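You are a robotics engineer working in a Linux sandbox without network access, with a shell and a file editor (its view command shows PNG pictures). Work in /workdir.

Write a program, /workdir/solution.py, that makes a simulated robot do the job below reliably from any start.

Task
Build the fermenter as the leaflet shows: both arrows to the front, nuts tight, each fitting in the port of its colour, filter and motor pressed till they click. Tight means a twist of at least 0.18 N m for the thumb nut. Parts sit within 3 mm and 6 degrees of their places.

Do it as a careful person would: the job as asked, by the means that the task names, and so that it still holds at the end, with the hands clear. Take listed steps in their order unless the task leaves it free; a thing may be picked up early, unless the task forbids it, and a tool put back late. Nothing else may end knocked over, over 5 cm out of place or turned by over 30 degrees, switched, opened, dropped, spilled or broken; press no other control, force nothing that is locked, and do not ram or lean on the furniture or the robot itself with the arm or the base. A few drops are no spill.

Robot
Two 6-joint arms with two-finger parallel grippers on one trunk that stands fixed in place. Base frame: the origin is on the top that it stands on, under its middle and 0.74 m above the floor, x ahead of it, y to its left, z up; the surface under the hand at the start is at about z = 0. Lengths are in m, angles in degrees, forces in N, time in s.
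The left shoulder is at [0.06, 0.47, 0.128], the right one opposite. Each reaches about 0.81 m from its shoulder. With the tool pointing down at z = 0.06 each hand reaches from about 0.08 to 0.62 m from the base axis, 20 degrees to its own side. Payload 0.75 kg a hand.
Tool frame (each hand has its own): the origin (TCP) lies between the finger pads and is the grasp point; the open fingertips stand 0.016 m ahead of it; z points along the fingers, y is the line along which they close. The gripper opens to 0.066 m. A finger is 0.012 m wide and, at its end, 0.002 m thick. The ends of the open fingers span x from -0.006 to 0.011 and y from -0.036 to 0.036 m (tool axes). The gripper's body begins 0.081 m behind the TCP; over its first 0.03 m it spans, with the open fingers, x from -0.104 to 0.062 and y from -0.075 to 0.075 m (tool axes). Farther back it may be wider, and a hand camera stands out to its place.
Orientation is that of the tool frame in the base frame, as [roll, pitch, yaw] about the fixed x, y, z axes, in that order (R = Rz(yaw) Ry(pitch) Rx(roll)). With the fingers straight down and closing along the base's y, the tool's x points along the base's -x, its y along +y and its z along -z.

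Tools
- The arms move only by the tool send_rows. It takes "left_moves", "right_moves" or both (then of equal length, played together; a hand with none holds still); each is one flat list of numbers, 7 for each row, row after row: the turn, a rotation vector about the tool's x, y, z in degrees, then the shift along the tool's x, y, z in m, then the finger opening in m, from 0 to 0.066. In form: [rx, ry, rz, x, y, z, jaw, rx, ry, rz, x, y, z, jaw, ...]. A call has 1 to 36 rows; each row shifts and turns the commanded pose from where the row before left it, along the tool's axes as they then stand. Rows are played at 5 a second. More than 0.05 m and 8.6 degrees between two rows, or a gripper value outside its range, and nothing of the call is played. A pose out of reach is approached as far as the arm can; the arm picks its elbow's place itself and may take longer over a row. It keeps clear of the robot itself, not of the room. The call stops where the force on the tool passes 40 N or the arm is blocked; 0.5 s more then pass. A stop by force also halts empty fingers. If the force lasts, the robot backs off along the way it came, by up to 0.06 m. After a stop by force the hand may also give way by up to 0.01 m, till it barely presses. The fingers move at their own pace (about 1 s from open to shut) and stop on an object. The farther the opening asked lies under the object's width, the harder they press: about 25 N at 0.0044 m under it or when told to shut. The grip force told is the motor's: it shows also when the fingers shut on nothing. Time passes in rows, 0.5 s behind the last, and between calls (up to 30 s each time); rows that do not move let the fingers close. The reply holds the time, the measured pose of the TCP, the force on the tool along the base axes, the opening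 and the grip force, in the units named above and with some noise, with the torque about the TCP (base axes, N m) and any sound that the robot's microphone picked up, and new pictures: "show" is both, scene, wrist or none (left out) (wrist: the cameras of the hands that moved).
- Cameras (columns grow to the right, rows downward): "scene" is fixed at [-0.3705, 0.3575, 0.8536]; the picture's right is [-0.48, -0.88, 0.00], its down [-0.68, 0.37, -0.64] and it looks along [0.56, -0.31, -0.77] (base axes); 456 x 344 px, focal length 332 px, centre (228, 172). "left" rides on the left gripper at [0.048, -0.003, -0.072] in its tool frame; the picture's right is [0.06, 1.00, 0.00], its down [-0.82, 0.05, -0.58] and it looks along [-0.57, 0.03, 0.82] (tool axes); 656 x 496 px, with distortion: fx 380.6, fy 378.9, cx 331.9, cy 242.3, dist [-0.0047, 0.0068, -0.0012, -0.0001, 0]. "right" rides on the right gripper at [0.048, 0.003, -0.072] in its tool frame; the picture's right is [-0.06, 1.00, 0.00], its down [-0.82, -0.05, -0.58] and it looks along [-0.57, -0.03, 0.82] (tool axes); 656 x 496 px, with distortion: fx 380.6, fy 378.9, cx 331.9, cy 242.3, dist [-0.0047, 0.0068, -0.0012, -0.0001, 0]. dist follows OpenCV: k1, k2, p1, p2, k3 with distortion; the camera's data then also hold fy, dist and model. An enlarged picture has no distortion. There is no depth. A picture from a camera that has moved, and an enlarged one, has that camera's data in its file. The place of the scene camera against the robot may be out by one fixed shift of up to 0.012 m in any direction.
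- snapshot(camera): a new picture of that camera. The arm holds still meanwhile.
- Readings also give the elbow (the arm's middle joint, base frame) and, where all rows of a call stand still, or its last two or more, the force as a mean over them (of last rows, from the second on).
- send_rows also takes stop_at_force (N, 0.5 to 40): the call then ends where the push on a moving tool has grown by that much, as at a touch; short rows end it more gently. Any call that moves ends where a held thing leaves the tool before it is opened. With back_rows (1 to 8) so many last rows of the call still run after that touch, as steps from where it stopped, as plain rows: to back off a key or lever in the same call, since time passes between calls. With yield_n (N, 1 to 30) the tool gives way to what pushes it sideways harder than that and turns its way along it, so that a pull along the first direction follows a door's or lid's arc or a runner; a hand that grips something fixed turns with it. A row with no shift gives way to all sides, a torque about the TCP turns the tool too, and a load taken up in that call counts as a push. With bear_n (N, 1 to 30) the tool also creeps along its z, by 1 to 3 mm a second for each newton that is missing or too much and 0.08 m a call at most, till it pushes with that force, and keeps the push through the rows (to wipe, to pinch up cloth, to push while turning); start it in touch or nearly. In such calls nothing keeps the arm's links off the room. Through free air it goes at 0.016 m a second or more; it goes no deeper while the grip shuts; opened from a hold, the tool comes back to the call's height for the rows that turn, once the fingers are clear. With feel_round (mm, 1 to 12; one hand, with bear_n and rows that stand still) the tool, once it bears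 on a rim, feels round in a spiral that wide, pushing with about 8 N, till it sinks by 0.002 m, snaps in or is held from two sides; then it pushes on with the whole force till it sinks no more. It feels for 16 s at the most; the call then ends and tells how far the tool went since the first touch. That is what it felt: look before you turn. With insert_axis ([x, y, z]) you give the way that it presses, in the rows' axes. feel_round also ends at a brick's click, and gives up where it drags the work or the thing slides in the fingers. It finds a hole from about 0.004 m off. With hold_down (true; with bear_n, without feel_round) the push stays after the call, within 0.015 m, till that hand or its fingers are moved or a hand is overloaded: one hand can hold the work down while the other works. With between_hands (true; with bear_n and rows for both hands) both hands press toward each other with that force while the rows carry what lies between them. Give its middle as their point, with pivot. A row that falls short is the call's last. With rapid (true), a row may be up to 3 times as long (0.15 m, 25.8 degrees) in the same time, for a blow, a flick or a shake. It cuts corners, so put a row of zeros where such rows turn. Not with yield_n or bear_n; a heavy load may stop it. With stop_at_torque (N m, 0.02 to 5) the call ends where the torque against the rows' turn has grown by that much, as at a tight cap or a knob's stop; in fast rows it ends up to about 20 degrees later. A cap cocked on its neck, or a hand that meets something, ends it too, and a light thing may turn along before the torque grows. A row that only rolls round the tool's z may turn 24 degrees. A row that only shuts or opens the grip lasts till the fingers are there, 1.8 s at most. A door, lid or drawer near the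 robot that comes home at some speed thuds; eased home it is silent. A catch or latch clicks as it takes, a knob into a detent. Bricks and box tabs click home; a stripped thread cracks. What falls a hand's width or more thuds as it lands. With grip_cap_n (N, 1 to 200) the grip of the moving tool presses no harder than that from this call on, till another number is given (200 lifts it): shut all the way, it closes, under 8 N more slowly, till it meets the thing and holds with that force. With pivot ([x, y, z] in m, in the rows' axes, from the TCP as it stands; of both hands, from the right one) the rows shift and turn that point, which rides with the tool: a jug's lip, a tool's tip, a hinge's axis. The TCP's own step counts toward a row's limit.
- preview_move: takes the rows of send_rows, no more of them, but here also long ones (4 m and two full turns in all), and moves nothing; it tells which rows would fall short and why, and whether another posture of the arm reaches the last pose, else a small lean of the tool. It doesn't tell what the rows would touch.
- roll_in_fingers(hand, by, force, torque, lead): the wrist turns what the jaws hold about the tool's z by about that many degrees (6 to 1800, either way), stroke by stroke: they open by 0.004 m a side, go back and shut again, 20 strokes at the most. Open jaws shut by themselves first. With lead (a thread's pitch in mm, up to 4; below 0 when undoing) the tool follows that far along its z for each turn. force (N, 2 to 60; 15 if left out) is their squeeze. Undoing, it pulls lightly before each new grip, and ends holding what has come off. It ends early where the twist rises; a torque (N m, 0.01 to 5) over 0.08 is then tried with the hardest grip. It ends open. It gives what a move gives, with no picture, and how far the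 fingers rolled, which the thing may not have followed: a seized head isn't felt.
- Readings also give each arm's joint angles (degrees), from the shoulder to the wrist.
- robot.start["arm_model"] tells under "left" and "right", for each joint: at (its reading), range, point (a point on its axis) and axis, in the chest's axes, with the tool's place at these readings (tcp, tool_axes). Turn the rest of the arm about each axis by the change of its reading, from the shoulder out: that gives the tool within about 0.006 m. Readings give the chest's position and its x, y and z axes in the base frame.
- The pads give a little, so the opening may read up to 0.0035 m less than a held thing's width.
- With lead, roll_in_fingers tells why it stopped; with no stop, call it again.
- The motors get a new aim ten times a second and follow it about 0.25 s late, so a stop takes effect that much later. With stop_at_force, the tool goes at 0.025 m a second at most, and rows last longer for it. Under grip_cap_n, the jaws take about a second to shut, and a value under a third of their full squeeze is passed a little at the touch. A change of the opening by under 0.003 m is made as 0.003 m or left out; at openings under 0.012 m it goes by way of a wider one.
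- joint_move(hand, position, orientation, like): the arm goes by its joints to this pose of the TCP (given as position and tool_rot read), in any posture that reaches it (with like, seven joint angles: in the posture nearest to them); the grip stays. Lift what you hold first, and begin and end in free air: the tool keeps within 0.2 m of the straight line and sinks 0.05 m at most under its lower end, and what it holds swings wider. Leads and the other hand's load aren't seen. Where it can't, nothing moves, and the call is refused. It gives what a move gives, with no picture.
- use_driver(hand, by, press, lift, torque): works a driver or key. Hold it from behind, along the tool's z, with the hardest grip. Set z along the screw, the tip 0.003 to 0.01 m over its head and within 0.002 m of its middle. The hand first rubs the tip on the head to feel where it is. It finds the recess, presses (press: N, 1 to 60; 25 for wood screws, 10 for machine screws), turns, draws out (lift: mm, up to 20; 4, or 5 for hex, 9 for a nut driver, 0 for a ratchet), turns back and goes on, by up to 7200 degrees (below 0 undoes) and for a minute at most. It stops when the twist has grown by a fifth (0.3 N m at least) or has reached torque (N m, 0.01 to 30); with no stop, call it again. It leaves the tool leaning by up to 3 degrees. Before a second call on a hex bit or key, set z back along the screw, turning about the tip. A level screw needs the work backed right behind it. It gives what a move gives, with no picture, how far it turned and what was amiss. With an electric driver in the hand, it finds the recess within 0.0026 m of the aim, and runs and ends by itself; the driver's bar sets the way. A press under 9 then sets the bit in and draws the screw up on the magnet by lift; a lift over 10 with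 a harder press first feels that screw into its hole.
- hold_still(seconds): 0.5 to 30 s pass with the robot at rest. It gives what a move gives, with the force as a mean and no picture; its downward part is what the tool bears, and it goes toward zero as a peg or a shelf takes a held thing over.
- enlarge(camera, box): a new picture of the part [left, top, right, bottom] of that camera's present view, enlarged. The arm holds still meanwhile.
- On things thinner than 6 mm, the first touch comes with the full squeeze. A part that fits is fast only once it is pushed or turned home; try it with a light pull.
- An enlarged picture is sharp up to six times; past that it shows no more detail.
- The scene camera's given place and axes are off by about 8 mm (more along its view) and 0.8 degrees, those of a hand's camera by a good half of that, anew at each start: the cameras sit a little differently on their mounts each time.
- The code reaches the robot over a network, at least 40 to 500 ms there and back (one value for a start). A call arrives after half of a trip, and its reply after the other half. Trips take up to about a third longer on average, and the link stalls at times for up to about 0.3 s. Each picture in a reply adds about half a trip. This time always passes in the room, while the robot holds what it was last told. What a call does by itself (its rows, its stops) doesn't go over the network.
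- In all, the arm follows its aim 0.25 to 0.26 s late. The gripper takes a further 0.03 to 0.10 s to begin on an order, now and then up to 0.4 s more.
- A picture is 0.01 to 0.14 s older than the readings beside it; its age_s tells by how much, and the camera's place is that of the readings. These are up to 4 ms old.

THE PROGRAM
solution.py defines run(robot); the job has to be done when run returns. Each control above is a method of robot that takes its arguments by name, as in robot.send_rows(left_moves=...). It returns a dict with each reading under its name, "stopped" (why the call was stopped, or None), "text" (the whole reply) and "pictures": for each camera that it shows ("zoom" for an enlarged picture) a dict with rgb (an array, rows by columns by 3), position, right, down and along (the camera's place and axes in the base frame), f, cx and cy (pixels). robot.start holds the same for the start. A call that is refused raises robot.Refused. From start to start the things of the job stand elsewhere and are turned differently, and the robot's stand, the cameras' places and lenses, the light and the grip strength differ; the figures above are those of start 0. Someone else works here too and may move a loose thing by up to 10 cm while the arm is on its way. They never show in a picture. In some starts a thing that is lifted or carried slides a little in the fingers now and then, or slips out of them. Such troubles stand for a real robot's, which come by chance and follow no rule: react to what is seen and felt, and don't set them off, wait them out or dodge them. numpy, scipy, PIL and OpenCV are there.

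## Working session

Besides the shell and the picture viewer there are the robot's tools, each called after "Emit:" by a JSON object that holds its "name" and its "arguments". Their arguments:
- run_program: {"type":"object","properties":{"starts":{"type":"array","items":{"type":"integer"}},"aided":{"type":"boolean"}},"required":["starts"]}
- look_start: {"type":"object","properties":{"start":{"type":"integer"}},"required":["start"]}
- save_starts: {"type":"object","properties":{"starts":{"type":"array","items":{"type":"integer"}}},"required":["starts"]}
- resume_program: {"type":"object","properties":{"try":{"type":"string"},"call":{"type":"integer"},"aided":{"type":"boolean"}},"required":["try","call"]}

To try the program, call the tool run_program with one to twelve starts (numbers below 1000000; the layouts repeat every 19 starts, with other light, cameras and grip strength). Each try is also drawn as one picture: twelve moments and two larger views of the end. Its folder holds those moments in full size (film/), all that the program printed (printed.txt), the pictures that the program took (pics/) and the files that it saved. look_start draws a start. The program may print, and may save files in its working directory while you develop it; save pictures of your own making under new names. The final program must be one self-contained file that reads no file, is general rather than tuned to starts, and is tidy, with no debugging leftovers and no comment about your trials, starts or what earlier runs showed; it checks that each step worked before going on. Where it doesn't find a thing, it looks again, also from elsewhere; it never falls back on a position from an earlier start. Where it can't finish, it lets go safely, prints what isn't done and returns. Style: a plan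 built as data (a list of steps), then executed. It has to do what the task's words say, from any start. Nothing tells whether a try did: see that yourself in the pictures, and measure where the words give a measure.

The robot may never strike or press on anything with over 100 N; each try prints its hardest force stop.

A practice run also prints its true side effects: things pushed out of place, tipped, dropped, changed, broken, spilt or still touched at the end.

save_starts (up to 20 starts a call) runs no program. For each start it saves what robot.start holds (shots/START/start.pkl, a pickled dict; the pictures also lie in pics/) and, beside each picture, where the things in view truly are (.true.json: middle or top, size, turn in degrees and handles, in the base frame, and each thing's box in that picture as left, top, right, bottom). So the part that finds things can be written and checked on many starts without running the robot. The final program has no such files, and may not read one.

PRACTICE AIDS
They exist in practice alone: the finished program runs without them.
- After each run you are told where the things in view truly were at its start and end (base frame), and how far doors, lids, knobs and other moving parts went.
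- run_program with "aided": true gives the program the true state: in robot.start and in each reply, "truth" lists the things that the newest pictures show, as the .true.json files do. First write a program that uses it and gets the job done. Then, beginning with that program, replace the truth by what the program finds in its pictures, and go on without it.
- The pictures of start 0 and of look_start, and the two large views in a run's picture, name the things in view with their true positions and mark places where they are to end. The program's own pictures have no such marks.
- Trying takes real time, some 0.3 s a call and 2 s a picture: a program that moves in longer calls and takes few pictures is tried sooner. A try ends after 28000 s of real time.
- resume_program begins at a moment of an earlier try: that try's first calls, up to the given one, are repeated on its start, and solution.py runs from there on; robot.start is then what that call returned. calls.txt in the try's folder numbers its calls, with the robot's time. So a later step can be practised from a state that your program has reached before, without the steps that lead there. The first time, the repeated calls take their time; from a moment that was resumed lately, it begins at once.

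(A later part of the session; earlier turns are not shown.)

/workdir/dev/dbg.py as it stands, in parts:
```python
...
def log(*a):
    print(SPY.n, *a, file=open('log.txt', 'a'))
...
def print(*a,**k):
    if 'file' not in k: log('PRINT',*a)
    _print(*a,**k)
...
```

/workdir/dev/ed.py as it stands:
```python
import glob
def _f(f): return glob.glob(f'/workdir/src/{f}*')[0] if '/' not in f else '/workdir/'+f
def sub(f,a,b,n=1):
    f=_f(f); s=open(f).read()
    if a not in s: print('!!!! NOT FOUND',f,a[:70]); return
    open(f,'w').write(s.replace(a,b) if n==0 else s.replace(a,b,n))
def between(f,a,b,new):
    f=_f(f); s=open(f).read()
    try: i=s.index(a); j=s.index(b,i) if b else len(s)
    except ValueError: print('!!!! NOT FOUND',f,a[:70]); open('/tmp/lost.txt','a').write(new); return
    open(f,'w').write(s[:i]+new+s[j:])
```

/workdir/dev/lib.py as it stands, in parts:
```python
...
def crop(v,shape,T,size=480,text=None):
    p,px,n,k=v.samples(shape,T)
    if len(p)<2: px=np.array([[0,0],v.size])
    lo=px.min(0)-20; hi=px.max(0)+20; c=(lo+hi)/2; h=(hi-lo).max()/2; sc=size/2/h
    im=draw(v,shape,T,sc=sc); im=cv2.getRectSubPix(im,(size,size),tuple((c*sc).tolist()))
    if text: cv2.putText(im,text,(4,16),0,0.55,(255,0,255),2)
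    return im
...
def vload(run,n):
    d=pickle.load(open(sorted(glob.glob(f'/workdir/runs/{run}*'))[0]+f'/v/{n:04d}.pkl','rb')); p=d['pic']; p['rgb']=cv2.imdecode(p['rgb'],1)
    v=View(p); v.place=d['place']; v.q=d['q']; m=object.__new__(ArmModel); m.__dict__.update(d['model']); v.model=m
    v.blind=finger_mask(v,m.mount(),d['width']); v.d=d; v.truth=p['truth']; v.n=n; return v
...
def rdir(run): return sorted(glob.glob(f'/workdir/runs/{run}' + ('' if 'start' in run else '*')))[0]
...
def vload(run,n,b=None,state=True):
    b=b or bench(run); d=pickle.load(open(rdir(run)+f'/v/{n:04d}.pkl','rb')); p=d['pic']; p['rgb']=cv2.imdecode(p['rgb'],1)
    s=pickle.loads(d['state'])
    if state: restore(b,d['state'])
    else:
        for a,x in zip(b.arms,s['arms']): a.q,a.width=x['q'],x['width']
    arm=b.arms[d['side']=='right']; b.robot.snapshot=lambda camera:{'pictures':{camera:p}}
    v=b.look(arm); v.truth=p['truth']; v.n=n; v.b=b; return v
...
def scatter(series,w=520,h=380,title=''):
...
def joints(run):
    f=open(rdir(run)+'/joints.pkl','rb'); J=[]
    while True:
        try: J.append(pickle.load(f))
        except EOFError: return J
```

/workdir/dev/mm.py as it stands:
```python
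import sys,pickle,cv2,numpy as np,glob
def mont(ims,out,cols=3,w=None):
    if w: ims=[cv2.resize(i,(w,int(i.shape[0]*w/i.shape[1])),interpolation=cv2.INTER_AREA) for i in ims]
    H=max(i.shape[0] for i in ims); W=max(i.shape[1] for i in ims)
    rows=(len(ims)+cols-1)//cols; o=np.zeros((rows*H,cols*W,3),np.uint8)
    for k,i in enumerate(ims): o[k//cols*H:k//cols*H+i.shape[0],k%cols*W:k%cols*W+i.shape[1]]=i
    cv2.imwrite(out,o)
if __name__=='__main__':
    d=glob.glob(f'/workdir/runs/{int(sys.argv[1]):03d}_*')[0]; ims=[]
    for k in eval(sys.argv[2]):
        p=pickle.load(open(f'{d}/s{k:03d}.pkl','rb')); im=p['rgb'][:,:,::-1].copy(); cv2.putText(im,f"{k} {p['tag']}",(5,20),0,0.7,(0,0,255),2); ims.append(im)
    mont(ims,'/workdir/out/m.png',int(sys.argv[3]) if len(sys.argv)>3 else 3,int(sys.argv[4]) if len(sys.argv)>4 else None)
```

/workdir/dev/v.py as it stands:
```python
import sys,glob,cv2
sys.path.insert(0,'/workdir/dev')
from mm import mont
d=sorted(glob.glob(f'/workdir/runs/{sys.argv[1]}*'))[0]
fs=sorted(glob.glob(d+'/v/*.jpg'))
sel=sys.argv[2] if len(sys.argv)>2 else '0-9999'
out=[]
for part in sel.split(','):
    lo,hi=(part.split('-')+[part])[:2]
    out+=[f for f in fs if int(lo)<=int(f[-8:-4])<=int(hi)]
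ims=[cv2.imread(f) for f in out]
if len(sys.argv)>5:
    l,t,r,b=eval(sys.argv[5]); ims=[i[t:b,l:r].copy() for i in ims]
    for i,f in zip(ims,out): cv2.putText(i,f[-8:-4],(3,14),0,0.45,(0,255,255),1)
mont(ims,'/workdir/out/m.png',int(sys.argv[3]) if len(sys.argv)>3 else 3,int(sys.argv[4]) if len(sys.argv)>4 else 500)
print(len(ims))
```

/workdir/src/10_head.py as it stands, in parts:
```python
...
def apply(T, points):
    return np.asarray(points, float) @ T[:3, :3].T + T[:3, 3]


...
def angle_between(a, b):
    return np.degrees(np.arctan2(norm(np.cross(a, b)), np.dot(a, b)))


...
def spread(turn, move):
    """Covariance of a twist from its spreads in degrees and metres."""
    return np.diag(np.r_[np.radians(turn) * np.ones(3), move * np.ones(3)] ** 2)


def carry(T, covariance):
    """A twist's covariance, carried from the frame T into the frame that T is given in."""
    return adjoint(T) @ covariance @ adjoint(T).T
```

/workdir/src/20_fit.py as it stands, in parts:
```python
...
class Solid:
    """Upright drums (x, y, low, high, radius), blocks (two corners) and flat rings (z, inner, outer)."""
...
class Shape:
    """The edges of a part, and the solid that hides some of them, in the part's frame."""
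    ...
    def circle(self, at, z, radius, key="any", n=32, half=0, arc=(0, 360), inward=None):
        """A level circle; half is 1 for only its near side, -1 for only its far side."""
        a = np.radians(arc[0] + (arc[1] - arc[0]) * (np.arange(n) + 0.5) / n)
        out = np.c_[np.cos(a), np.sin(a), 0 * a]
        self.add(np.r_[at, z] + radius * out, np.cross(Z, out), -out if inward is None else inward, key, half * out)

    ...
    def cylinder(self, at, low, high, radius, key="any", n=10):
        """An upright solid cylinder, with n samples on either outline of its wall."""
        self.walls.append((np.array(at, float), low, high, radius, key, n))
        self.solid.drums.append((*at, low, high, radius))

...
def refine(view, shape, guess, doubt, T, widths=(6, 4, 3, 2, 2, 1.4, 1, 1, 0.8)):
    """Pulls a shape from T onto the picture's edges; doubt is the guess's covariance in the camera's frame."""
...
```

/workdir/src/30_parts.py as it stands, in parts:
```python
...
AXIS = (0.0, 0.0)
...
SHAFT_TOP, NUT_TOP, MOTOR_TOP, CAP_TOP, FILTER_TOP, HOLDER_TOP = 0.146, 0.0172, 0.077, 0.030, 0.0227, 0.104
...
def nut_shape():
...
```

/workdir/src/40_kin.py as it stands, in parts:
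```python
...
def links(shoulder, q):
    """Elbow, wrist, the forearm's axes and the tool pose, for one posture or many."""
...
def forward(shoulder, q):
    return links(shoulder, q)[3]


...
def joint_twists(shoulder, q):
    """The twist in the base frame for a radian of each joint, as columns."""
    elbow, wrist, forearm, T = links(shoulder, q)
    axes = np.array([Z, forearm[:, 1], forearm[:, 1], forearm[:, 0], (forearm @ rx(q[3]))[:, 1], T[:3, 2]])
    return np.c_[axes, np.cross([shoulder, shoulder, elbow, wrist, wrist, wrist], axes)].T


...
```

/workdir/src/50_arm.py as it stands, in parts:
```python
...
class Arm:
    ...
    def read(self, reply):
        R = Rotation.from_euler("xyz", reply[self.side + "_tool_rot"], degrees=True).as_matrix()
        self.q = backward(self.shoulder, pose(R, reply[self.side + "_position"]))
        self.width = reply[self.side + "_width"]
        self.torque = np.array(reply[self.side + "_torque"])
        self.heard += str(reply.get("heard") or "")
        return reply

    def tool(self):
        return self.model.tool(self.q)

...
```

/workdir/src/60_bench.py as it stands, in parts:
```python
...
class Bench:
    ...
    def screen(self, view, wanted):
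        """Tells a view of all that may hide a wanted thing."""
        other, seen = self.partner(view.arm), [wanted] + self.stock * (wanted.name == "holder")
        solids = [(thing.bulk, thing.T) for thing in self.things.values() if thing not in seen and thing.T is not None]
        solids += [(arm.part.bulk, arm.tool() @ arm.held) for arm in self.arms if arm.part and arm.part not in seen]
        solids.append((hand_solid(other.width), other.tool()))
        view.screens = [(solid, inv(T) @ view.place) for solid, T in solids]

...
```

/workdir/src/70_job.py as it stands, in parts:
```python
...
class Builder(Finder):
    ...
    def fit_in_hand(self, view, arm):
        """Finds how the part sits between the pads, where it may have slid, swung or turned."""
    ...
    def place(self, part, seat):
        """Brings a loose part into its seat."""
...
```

View /workdir/out/m.png

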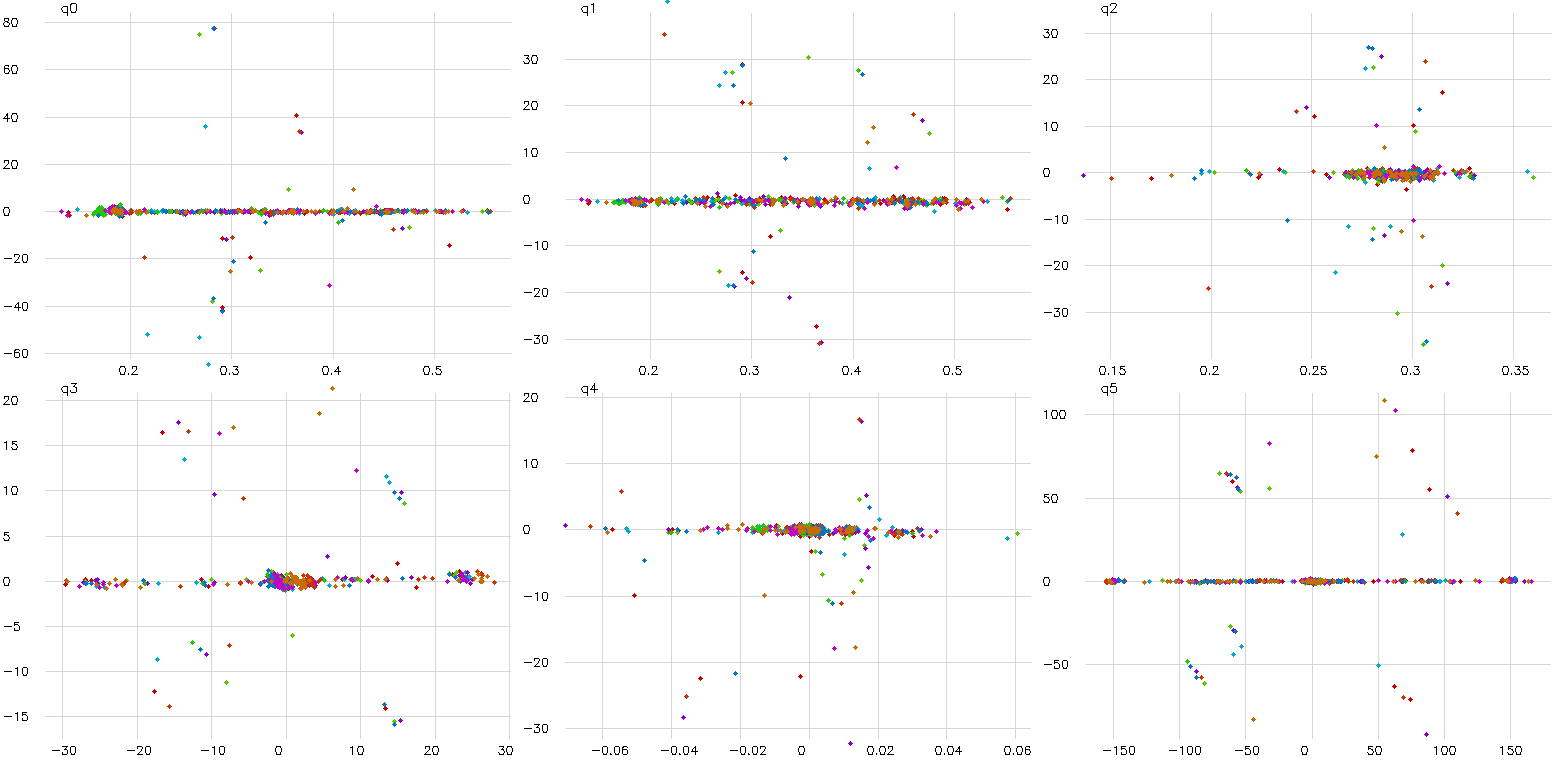

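```bash
cd /workdir && for d in runs/027_*; do grep -E "hand . .* nut|way .* nut|lowered" $d/log.txt | awk -v d=${d##*start} '/way/{w=$(NF-1); on=1} /hand/&&on{s=$0; sub(/.* nut /,"",s); sub(/true\[[^]]*\] y[-0-9]*/,"",s); gsub(/ +/," ",s); sub(/before.*/,"",s); h=$1" "s; got=1} /lowered/&&got{print d,w,h,$3; got=0}'; done
```

```text
31 0 101 45/57 [-0. 1.3 -0. -0.3 0.1 -0.1] ax [ 0.1 -1.3] ERR[-2.3 -2.7 -0.7] t0  True
31 30 201 40/58 [ 0. 7. -0. 0.5 -0.2 0.4] ax [-3.6 5.6] ERR[-3.6 -3.3 -0.7] t0  True
32 0 118 48/55 [ 0. 1.4 0. -2.2 -0.5 -0.1] ax [ 0. -0.9] ERR[2.9 0. 1. ] t0  False
32 0 127 49/55 [ 0. 0.1 0. 0.1 -0.3 -0.1] ax [0.2 0.3] ERR[3.3 0.1 0.4] t2  False
32 0 138 50/54 [-0. 1.7 -0. 0.1 0.1 -0.3] ax [ 0.1 -1.5] ERR[2.3 0.3 0.7] t1  False
32 0 148 48/54 [ 0. 1.4 0. 0.3 -0. -0.2] ax [ 0.2 -1. ] ERR[2.5 0.9 1.1] t0  True
32 30 255 46/57 [ 0.1 -10.7 -0.3 -0.3 0. -0.2] ax [ 6.2 -8.9] ERR[1.5 0.2 1.9] t1  False
32 30 268 42/56 [-0. 1.2 -0. 1.9 0.1 0.2] ax [-0.4 -0.6] ERR[ 1.8 -0.2 1.4] t1  False
32 30 278 34/50 [-1.2 -0.4 1.5 -0.6 -0.3 -1.2] ax [ 0.3 -0.9] ERR[ 2. -1.2 0.6] t4  False
32 30 291 37/56 [-0. -2.8 0.2 -0.3 0.4 -0.2] ax [ 1.7 -2.3] ERR[ 1.4 -0.3 0.4] t3  True
33 10 96 33/54 [ 0. 1.1 0. -2.6 -0.1 -0.3] ax [ 0.2 -1.8] ERR[ 0.5 1.1 -0.6] t1  False
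33 10 104 37/54 [ 0. -0.3 -0. 0.2 0.2 -0.1] ax [-0.6 1. ] ERR[ 0.2 0.8 -0.7] t2  False
33 10 112 41/56 [-0. 0.7 0. -2.7 -0.1 1.8] ax [ 0.3 -1.2] ERR[ 0.1 0.9 -0.2] t0  True
33 30 242 41/54 [ -0.1 -11.3 0.3 -1.2 -0.1 -0.7] ax [ -4.1 -10. ] ERR[0.3 1. 0.2] t0  True
34 0 106 40/55 [-0. 0.7 -0. -0. 0.7 0.3] ax [ 0.2 -0.7] ERR[ 1.9 0.1 -0.2] t1  True
34 20 214 37/56 [-0. -0.2 -0. -0.2 -0.6 0.3] ax [-0. -0.9] ERR[ 2.8 0.6 -0.9] t1  True
35 0 137 42/52 [-0. 1.4 0. -0.6 0.3 0.5] ax [ 0.1 -1.6] ERR[-3.4 -1.7 0.3] t0  True
35 30 257 39/45 [ 0.5 -0.5 -0.8 -0.5 0.2 -0.7] ax [-0.4 -0.2] ERR[-5.1 -1.7 0.1] t0  True
36 0 106 50/53 [ 0. 1.8 -0. -1.6 -0.1 0.7] ax [ 0.4 -1.9] ERR[-2. -4.1 0.7] t1  True
36 30 229 35/46 [ 0. -0.2 0. 0.5 0.8 0.5] ax [-0.6 -0.1] ERR[-5.2 -4.8 -0.7] t1  True
37 0 102 39/54 [-0. 1.4 -0. -0.3 -0.1 0.4] ax [ 0.3 -1.7] ERR[-0.5 1.6 0.3] t1  False
37 0 110 44/54 [ 0. 0.1 -0. -0.1 0.1 0. ] ax [-0.1 0.4] ERR[-0. 1.6 0.2] t2  True
37 30 218 38/46 [ 0. -0.8 0. 0.3 0.2 0.6] ax [-0.3 -1.4] ERR[-0.6 0.4 0.7] t1  True
38 0 116 44/53 [ 0. 1.5 -0. -0.5 0.3 0.5] ax [ 0.4 -1.4] ERR[-3.8 -0.1 -0.4] t0  True
38 30 267 42/54 [ 0. -8.6 -0.1 0.3 -0.2 -0.5] ax [ 3.2 -7.9] ERR[-5.3 -0.2 0.7] t0  False
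38 30 282 37/54 [-0. -0.3 -0. -0.4 -0.4 0.7] ax [ 0.3 -0.8] ERR[-4.8 0.5 0.7] t10  False
38 30 292 35/54 [-0. 0.2 -0. -0.7 0.5 0.3] ax [-0.1 0.8] ERR[-5.7 0.9 -0.6] t18  False
38 30 300 35/54 [-0. -0. -0. 0.2 -0.3 -0.1] ax [ 0.1 -0.3] ERR[-4.7 1.4 -0.1] t16  True
40 0 105 43/57 [ 0. 1.2 -0. -0.2 0.2 0.2] ax [ 0.6 -1.4] ERR[-4.6 2.1 0.6] t1  False
40 0 112 46/57 [ 0. 0.3 0. 0.2 -0.4 -0.4] ax [-0.1 0.2] ERR[-4.4 2.9 0.6] t2  True
40 30 214 38/52 [ -0. -12.1 0. -0.6 0.4 -0.8] ax [ -3.7 -11.8] ERR[-3.9 3.8 0.5] t0  False
40 30 222 37/53 [ 0. 0.1 0. -0.5 0.2 0.4] ax [ 0.2 -0.1] ERR[-3.4 3.7 -0.1] t13  True
43 0 101 41/52 [ 0.1 1.3 0. -0.3 -0.2 0.4] ax [ 0.5 -1.2] ERR[11.9 0.3 0.1] t0  True
43 0 222 45/58 [-0. 1.3 -0. -0. -0.1 0.3] ax [ 0.6 -2. ] ERR[12.3 0.1 0.4] t1  False
43 0 233 49/57 [-0. 0.4 0. 0.3 0.1 -0.2] ax [-0. 0.3] ERR[12.8 0. 0.2] t2  True
45 0 124 43/56 [ 0.1 1.5 0. -0.3 -0.5 -0.2] ax [ 0.7 -1.8] ERR[ 3.9 3. -0. ] t1  True
45 30 255 35/47 [ 0. -0.8 -0. 0.1 -0.6 0.5] ax [ 1. -0.8] ERR[4.3 2.6 0.1] t1  True
48 0 108 44/53 [ 0.1 1.3 -0. -2.4 0.5 0.4] ax [ 0.9 -1.3] ERR[ 1.8 -0.6 -0.1] t0  True
48 0 212 45/54 [-0.1 1.5 -0. -1.6 0.6 1.4] ax [ 0.8 -1.7] ERR[ 1.9 -1.3 0.3] t1  True
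```

```bash
cd /workdir && cat > dev/n1.py <<'E'
exec(open('/workdir/dev/lib.py').read())
ims=[]
for run,n in ((32,118),(32,255),(38,267),(40,214),(37,218),(33,96)):
    v=vload(f'027_start{run}',n); b=v.b; arm=v.arm; b.screen(v,arm.part)
    T=inv(v.place)@arm.tool()@arm.held
    f=refine(v,arm.part.shape,T,carry(T,spread(0.01,0.003)),T)
    ims.append(crop(v,arm.part.shape,f.T,520,f'{run} {n} {f.hits}/{f.count}'))
mont(ims,'/workdir/out/m.png',3,520)
E
python3 dev/n1.py
```

```text
(no output)
```

View /workdir/out/m.png

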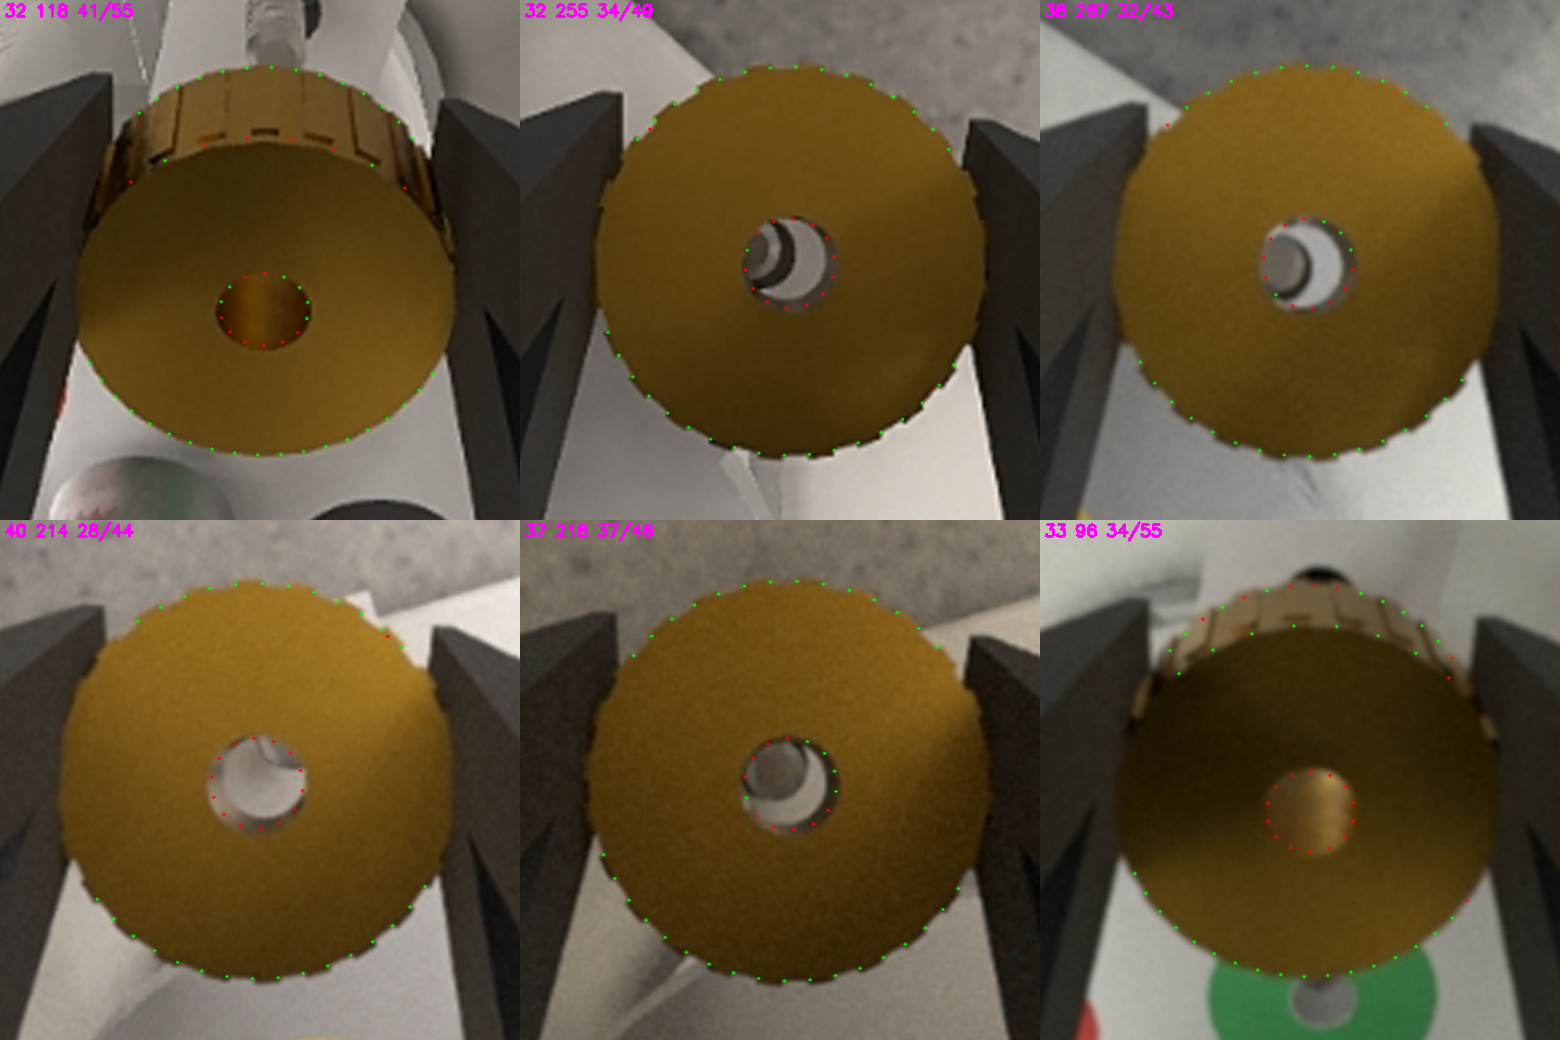

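```bash
cd /workdir && cat > dev/n2.py <<'E'
exec(open('/workdir/dev/lib.py').read())
import re
V=[]
for d in sorted(glob.glob('/workdir/runs/027*')):
    for l in open(d+'/log.txt'):
        if re.search('hand . .* nut',l):
            v=vload(d.split('/')[-1],int(l.split()[0])); v.run=d[-2:]
            v.tt=float(re.search(r' t(\d+) before',l)[1]); v.held=v.arm.held; V.append(v)
def nshape(rt,rk,zk,rh):
    shape = Shape()
    shape.cylinder(AXIS, zk, NUT_TOP, rk, "brass", 4)
    shape.circle(AXIS, NUT_TOP, rt, "brass", 64, half=-1)
    shape.circle(AXIS, NUT_TOP, rt, n=48, half=1)
    shape.circle(AXIS, zk, rk, "brass", 64, half=1)
    for z in (0,NUT_TOP): shape.circle(AXIS, z, rh, n=20)
    shape.solid=Solid(rings=[(NUT_TOP,rh-0.0006,rk)])
    return shape
for p in eval(sys.argv[1]):
    rows=[]
    for v in V:
        arm=v.arm; arm.held=v.held; arm.part.shape=nshape(*p); f=v.b.fit_in_hand(v,arm)
        N=v.place@f.T; tilt=np.degrees(np.arcsin(np.cross(Z,N[:3,2])@arm.tool()[:3,1])); grip=angle_between(-Z,arm.tool()[:3,2])
        d=(apply(N,0.013*Z)-apply(arm.tool()@v.held,0.013*Z))*1000
        rows.append((int(v.run),v.n,grip,v.tt,tilt,d[2],apply(inv(arm.tool())@N,0.013*Z)[1]*1000,f.share))
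    R=np.array(rows); print(p)
    for m in ((R[:,2]<15)&(R[:,3]<2),(R[:,2]>25)&(R[:,3]<2)): print('  ',R[m,4:].mean(0).round(2),R[m,4:].std(0).round(2))
print(R[R[:,2]>15].round(1))
E
python3 dev/n2.py "[(0.013,0.0133,0.006,0.0033),(0.013,0.0133,0.0068,0.0033),(0.013,0.0133,0.0075,0.0033),(0.0131,0.0133,0.007,0.0033),(0.013,0.0133,0.007,0.0032)]"
```

```text
(0.013, 0.0133, 0.006, 0.0033)
   [-0.13  1.17 -0.05  0.92] [0.38 0.55 0.2  0.04]
   [-0.36  2.66  0.08  0.84] [0.3  0.59 0.14 0.03]
(0.013, 0.0133, 0.0068, 0.0033)
   [ 0.79  1.8  -0.07  0.91] [0.36 0.56 0.21 0.04]
   [-0.37  2.67  0.08  0.85] [0.31 0.56 0.14 0.03]
(0.013, 0.0133, 0.0075, 0.0033)
   [ 1.55  2.31 -0.08  0.88] [0.36 0.61 0.22 0.06]
   [-0.37  2.68  0.08  0.84] [0.31 0.56 0.14 0.03]
(0.0131, 0.0133, 0.007, 0.0033)
   [ 1.53  1.74 -0.07  0.91] [0.36 0.62 0.21 0.05]
   [-0.37  2.05  0.1   0.85] [0.34 0.53 0.14 0.04]
(0.013, 0.0133, 0.007, 0.0032)
   [ 1.01  1.99 -0.08  0.91] [0.38 0.58 0.21 0.04]
   [-0.38  2.74  0.1   0.86] [0.51 0.55 0.14 0.04]
[[ 31.  201.   29.8   0.   -0.7   2.4   0.1   0.8]
 [ 32.  255.   30.2   1.   -0.5   2.2   0.1   0.8]
 [ 32.  268.   39.6   1.    0.5   3.7   0.2   0.8]
 [ 32.  278.   39.4   4.   -2.9   3.3  -0.    0.8]
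 [ 32.  291.   40.2   3.   -2.2   2.6   0.2   0.7]
 [ 33.  242.   30.5   0.   -0.1   2.1  -0.    0.8]
 [ 34.  214.   19.7   1.   -1.4   1.9  -0.    0.7]
 [ 35.  257.   30.6   0.    0.3   3.7   0.4   0.9]
 [ 36.  229.   29.9   1.   -0.6   3.2  -0.1   0.9]
 [ 37.  218.   29.3   1.   -1.2   2.4   0.1   0.9]
 [ 38.  267.   30.1   0.   -0.2   2.7   0.    0.8]
 [ 38.  282.   38.1  10.   10.    1.3  -0.3   0.9]
 [ 38.  292.   39.5  18.   16.2   1.9   0.2   0.8]
 [ 38.  300.   38.5  16.   15.    2.6  -0.1   0.9]
 [ 40.  214.   29.2   0.   -1.    2.4  -0.1   0.8]
 [ 40.  222.   41.6  13.   12.2   1.4   0.1   0.8]
 [ 45.  255.   29.5   1.   -0.3   2.6   0.2   0.9]]
```

```bash
cd /workdir && python3 dev/n2.py "[(0.0133,0.0136,0.006,0.0034),(0.0133,0.0137,0.006,0.0033),(0.0132,0.0135,0.0058,0.0033),(0.0133,0.0136,0.0057,0.0033)]" | head -12; awk '$1>=218 && $1<=240' runs/027_start37/log.txt | cut -c1-170;  python3 dev/v.py 027_start37 218-236 3 620
```

```text
(0.0133, 0.0136, 0.006, 0.0034)
   [ 0.22 -0.3   0.01  0.92] [0.38 0.59 0.19 0.04]
   [-0.38  0.78  0.12  0.83] [0.24 0.52 0.14 0.02]
(0.0133, 0.0137, 0.006, 0.0033)
   [-0.16 -0.51  0.01  0.92] [0.4  0.58 0.19 0.04]
   [-0.38  0.84  0.14  0.86] [0.41 0.54 0.14 0.04]
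(0.0132, 0.0135, 0.0058, 0.0033)
   [-0.14  0.05 -0.01  0.93] [0.39 0.57 0.19 0.04]
   [-0.38  1.45  0.12  0.85] [0.37 0.54 0.14 0.04]
(0.0133, 0.0136, 0.0057, 0.0033)
   [-0.14 -0.5   0.01  0.92] [0.39 0.59 0.19 0.04]
   [-0.38  0.81  0.14  0.86] [0.41 0.5  0.14 0.03]
218   fit l plate 117/140 p[167.2 -49.9 139. ] ax[0.  0.1] yaw-89.6 d [-0.6 -0.3  0.4] ERR[-0.8  1.2  1. ] true[0.168, -0.051, 0.155] y-90 t0
218   hand l second nut 38/46 [ 0.  -0.8  0.   0.3  0.2  0.6] ax [-0.3 -1.4] ERR[-0.6  0.4  0.7] true[0.168, -0.127, 0.184] y-68 t1 before ERR[-0.1  0.9  1. ] tr
219     fol tip[ 2.6 -1.9 11.6] ax[0.4 0.3] yaw-0.3 F[6.2, -20.3, 4.4] w0.0258
220     fol tip[-0.6 -0.4 14.4] ax[1.  0.5] yaw-0.4 F[0.9, -4.7, -6.1] w0.0258
221     fol tip[-0.3 -0.2 17.1] ax[1.  0.5] yaw-0.2 F[-0.8, 1.6, -4.8] w0.0258
222     fol tip[ 1.5  1.7 11.7] ax[-0.4 -0. ] yaw0.4 F[6.6, -20.6, 3.7] w0.0258
223     pre tip[-1.7  0.  11.4] ax[0.3 0.1] yaw-0.1 F[-3.7, 8.8, -0.2] w0.0258
224     pre tip[-5.2  1.7  8.1] ax[ 1.2 -0.1] yaw-0.3 F[-1.4, 1.3, 2.2] w0.024
225     pre tip[-5.7  1.9  7.9] ax[ 1.4 -0. ] yaw-0.2 F[-0.2, -2.0, 0.3] w0.024
225  lowered True
230   fit l second nut 29/64 p[ 170.4 -120.3  152.7] ax[0.  0.1] yaw-89.4 d [ 2.6  7.5 -0.3] ERR[ 0.4  1.7 -0.7] true[0.17, -0.122, 0.162] y-75 t44
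230 PRINT place second nut: the second nut is not in its seat
235   locate second nut  235:7/79 NO
237   locate second nut  NO
239   locate second nut  NO
3
```

View /workdir/out/m.png

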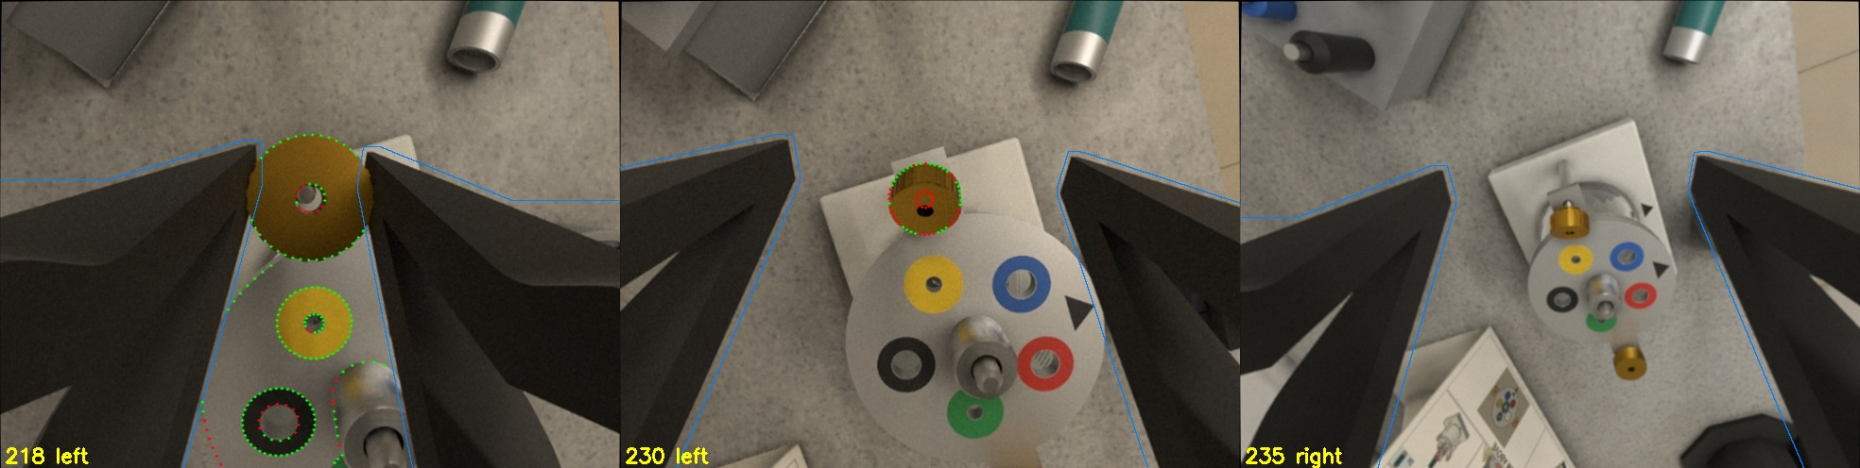

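```bash
cd /workdir && cat > /tmp/e.py <<'E'
exec(open('/workdir/dev/ed.py').read())
between('30','def nut_shape','def motor_shape','''def nut_shape():
    shape = Shape()
    shape.cylinder(AXIS, 0.0058, NUT_TOP, 0.0136, "brass", 4)
    shape.circle(AXIS, NUT_TOP, 0.0133, "brass", 64, half=-1)
    shape.circle(AXIS, NUT_TOP, 0.0133, n=48, half=1)
    shape.circle(AXIS, 0.0058, 0.0136, "brass", 64, half=1)
    for z in (0, NUT_TOP):
        shape.circle(AXIS, z, 0.0033, n=20)
    shape.solid = Solid(rings=[(NUT_TOP, 0.0027, 0.05)])
    return shape


''')
E
python3 /tmp/e.py; cat >> dev/lib.py <<'E'
import re
def calls(run):
    """per send: n, side, aim, q, part, rows, lowering, tau, dq, daim"""
    C={int(l.split()[0]):l for l in open(rdir(run)+'/calls.log')}; out=[]; last={}
    for n,side,aim,q,part,rows,low,_ in joints(run):
        d=eval(re.search(r"\{'position.*?\}",C[n])[0]); F=np.array(d['contact_force']); p=forward(np.zeros(3),q)[:3,3]
        tau=-joint_twists(np.zeros(3),q).T@np.r_[np.array(d['torque'])+np.cross(p,F),F]
        l=last.get(side,(q,aim,tau)); last[side]=(q,aim,tau)
        out.append(types.SimpleNamespace(n=n,side=side,aim=aim,q=q,part=part,rows=rows,low=low,tau=tau,dq=q-l[0],daim=aim-l[1],dtau=tau-l[2],F=F,w=d['width'],lag=aim-q))
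    return out
E
cat > dev/t5.py <<'E'
exec(open('/workdir/dev/lib.py').read())
S=[[] for _ in range(10)]
for r in (32,33,34,36,40,48):
    c=[x for x in calls(f'027_start{r}') if x.rows<10 and np.abs(x.lag).max()<4 and np.abs(x.dq).max()<6 and x.rows>1]
    A=lambda f:np.array([getattr(x,f) for x in c])
    for k in range(5): S[k].append((A('tau')[:,k],A('lag')[:,k])); S[5+k].append((np.clip(A('dq')[:,k],-2,2),A('tau')[:,k]))
mont([scatter(s,400,450,title=f'q{k%5} '+('lag v tau' if k<5 else 'tau v dq')) for k,s in enumerate(S)],'/workdir/out/m.png',5,400)
E
python3 dev/t5.py
```

```text
(no output)
```

View /workdir/out/m.png

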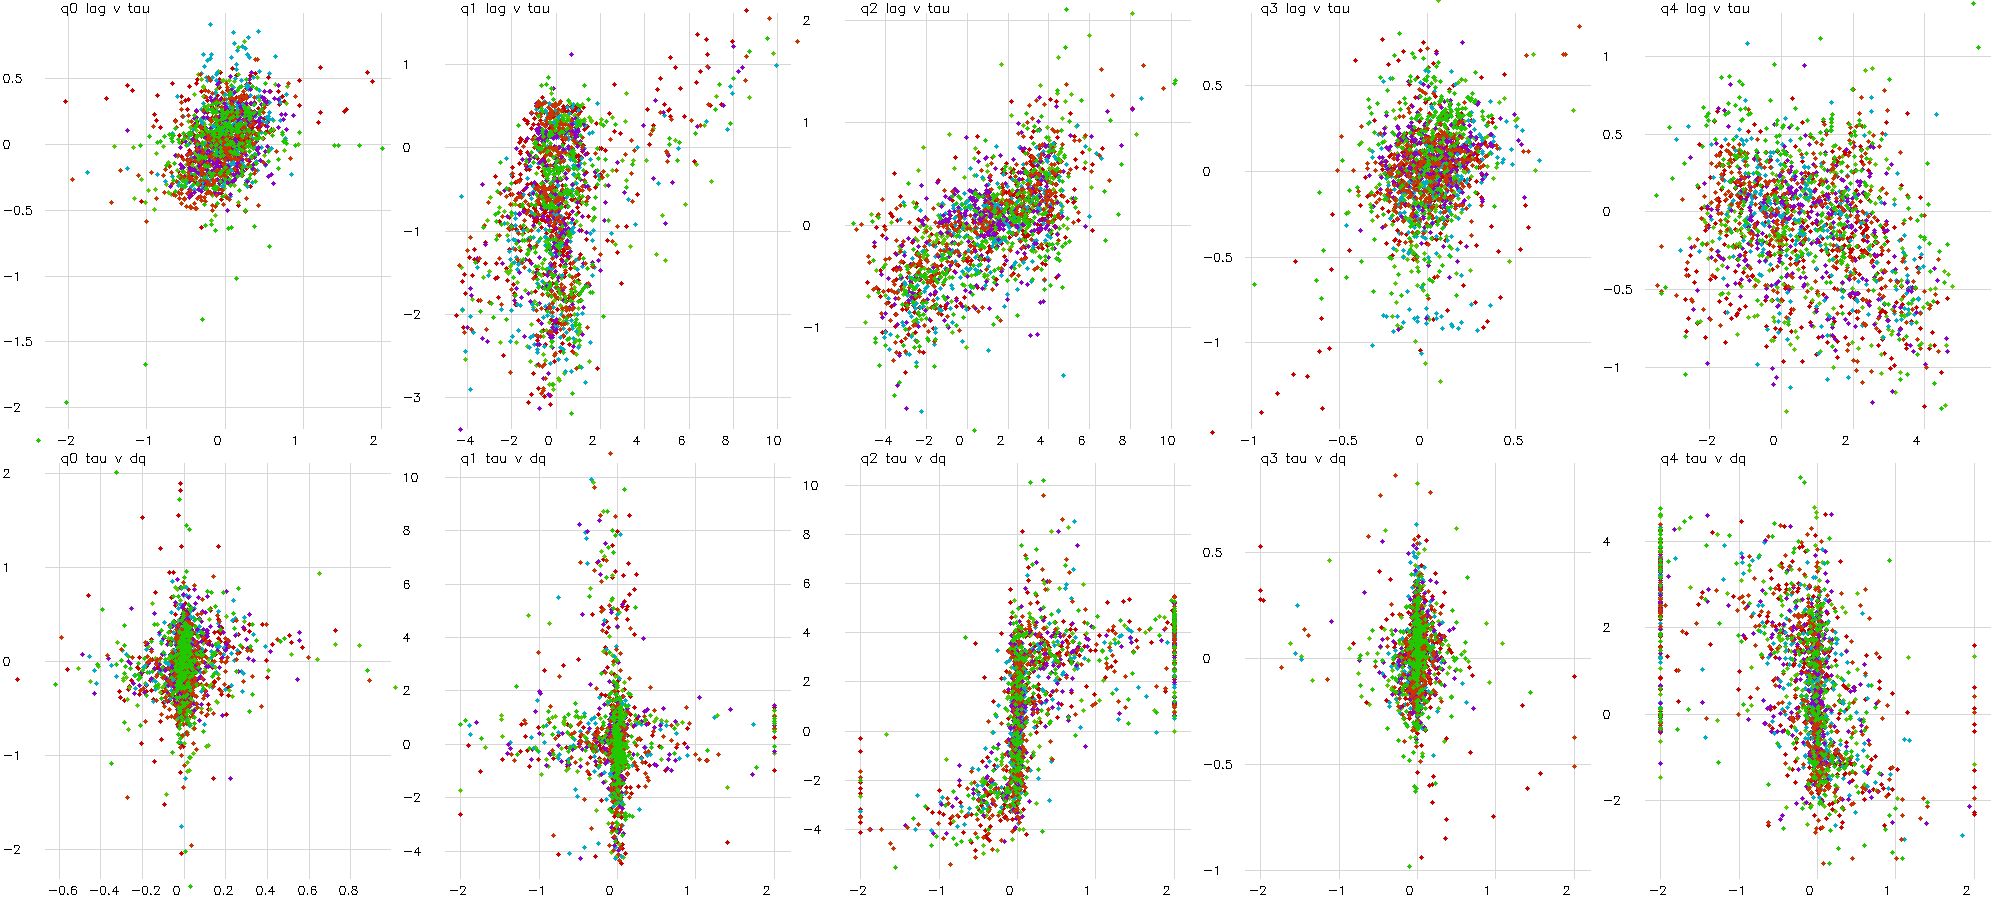

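```bash
cd /workdir && cat > dev/t5.py <<'E'
exec(open('/workdir/dev/lib.py').read())
ims=[]
R=(32,33,34,37,40)
C={r:[x for x in calls(f'027_start{r}') if np.abs(x.lag).max()<4 and np.abs(x.dq).max()<12 and x.rows>1 and np.any(x.lag)] for r in R}
for k in (1,2,4):
  for r in R:
    S=[]
    for side in ('left','right'):
        c=[x for x in C[r] if x.side==side]
        A=lambda f:np.array([getattr(x,f) for x in c])
        if not c: continue
        q=A('q'); e,w,_,T=links(np.zeros(3),q); rad=lambda p:np.sum(p[:,:2]*np.c_[np.cos(np.radians(q[:,0])),np.sin(np.radians(q[:,0]))],1)
        cc=w+0.08*T[:,:3,2]; x={1:rad(cc),2:A('n'),4:A('n')}[k]
        for s in (1,-1): m=A('dq')[:,k]*s>0.2; S.append((x[m],A('lag')[m,k]))
    ims.append(scatter(S,400,330,f'{r} q{k}'))
mont(ims,'/workdir/out/m.png',5,400)
E
python3 dev/t5.py
```

```text
(no output)
```

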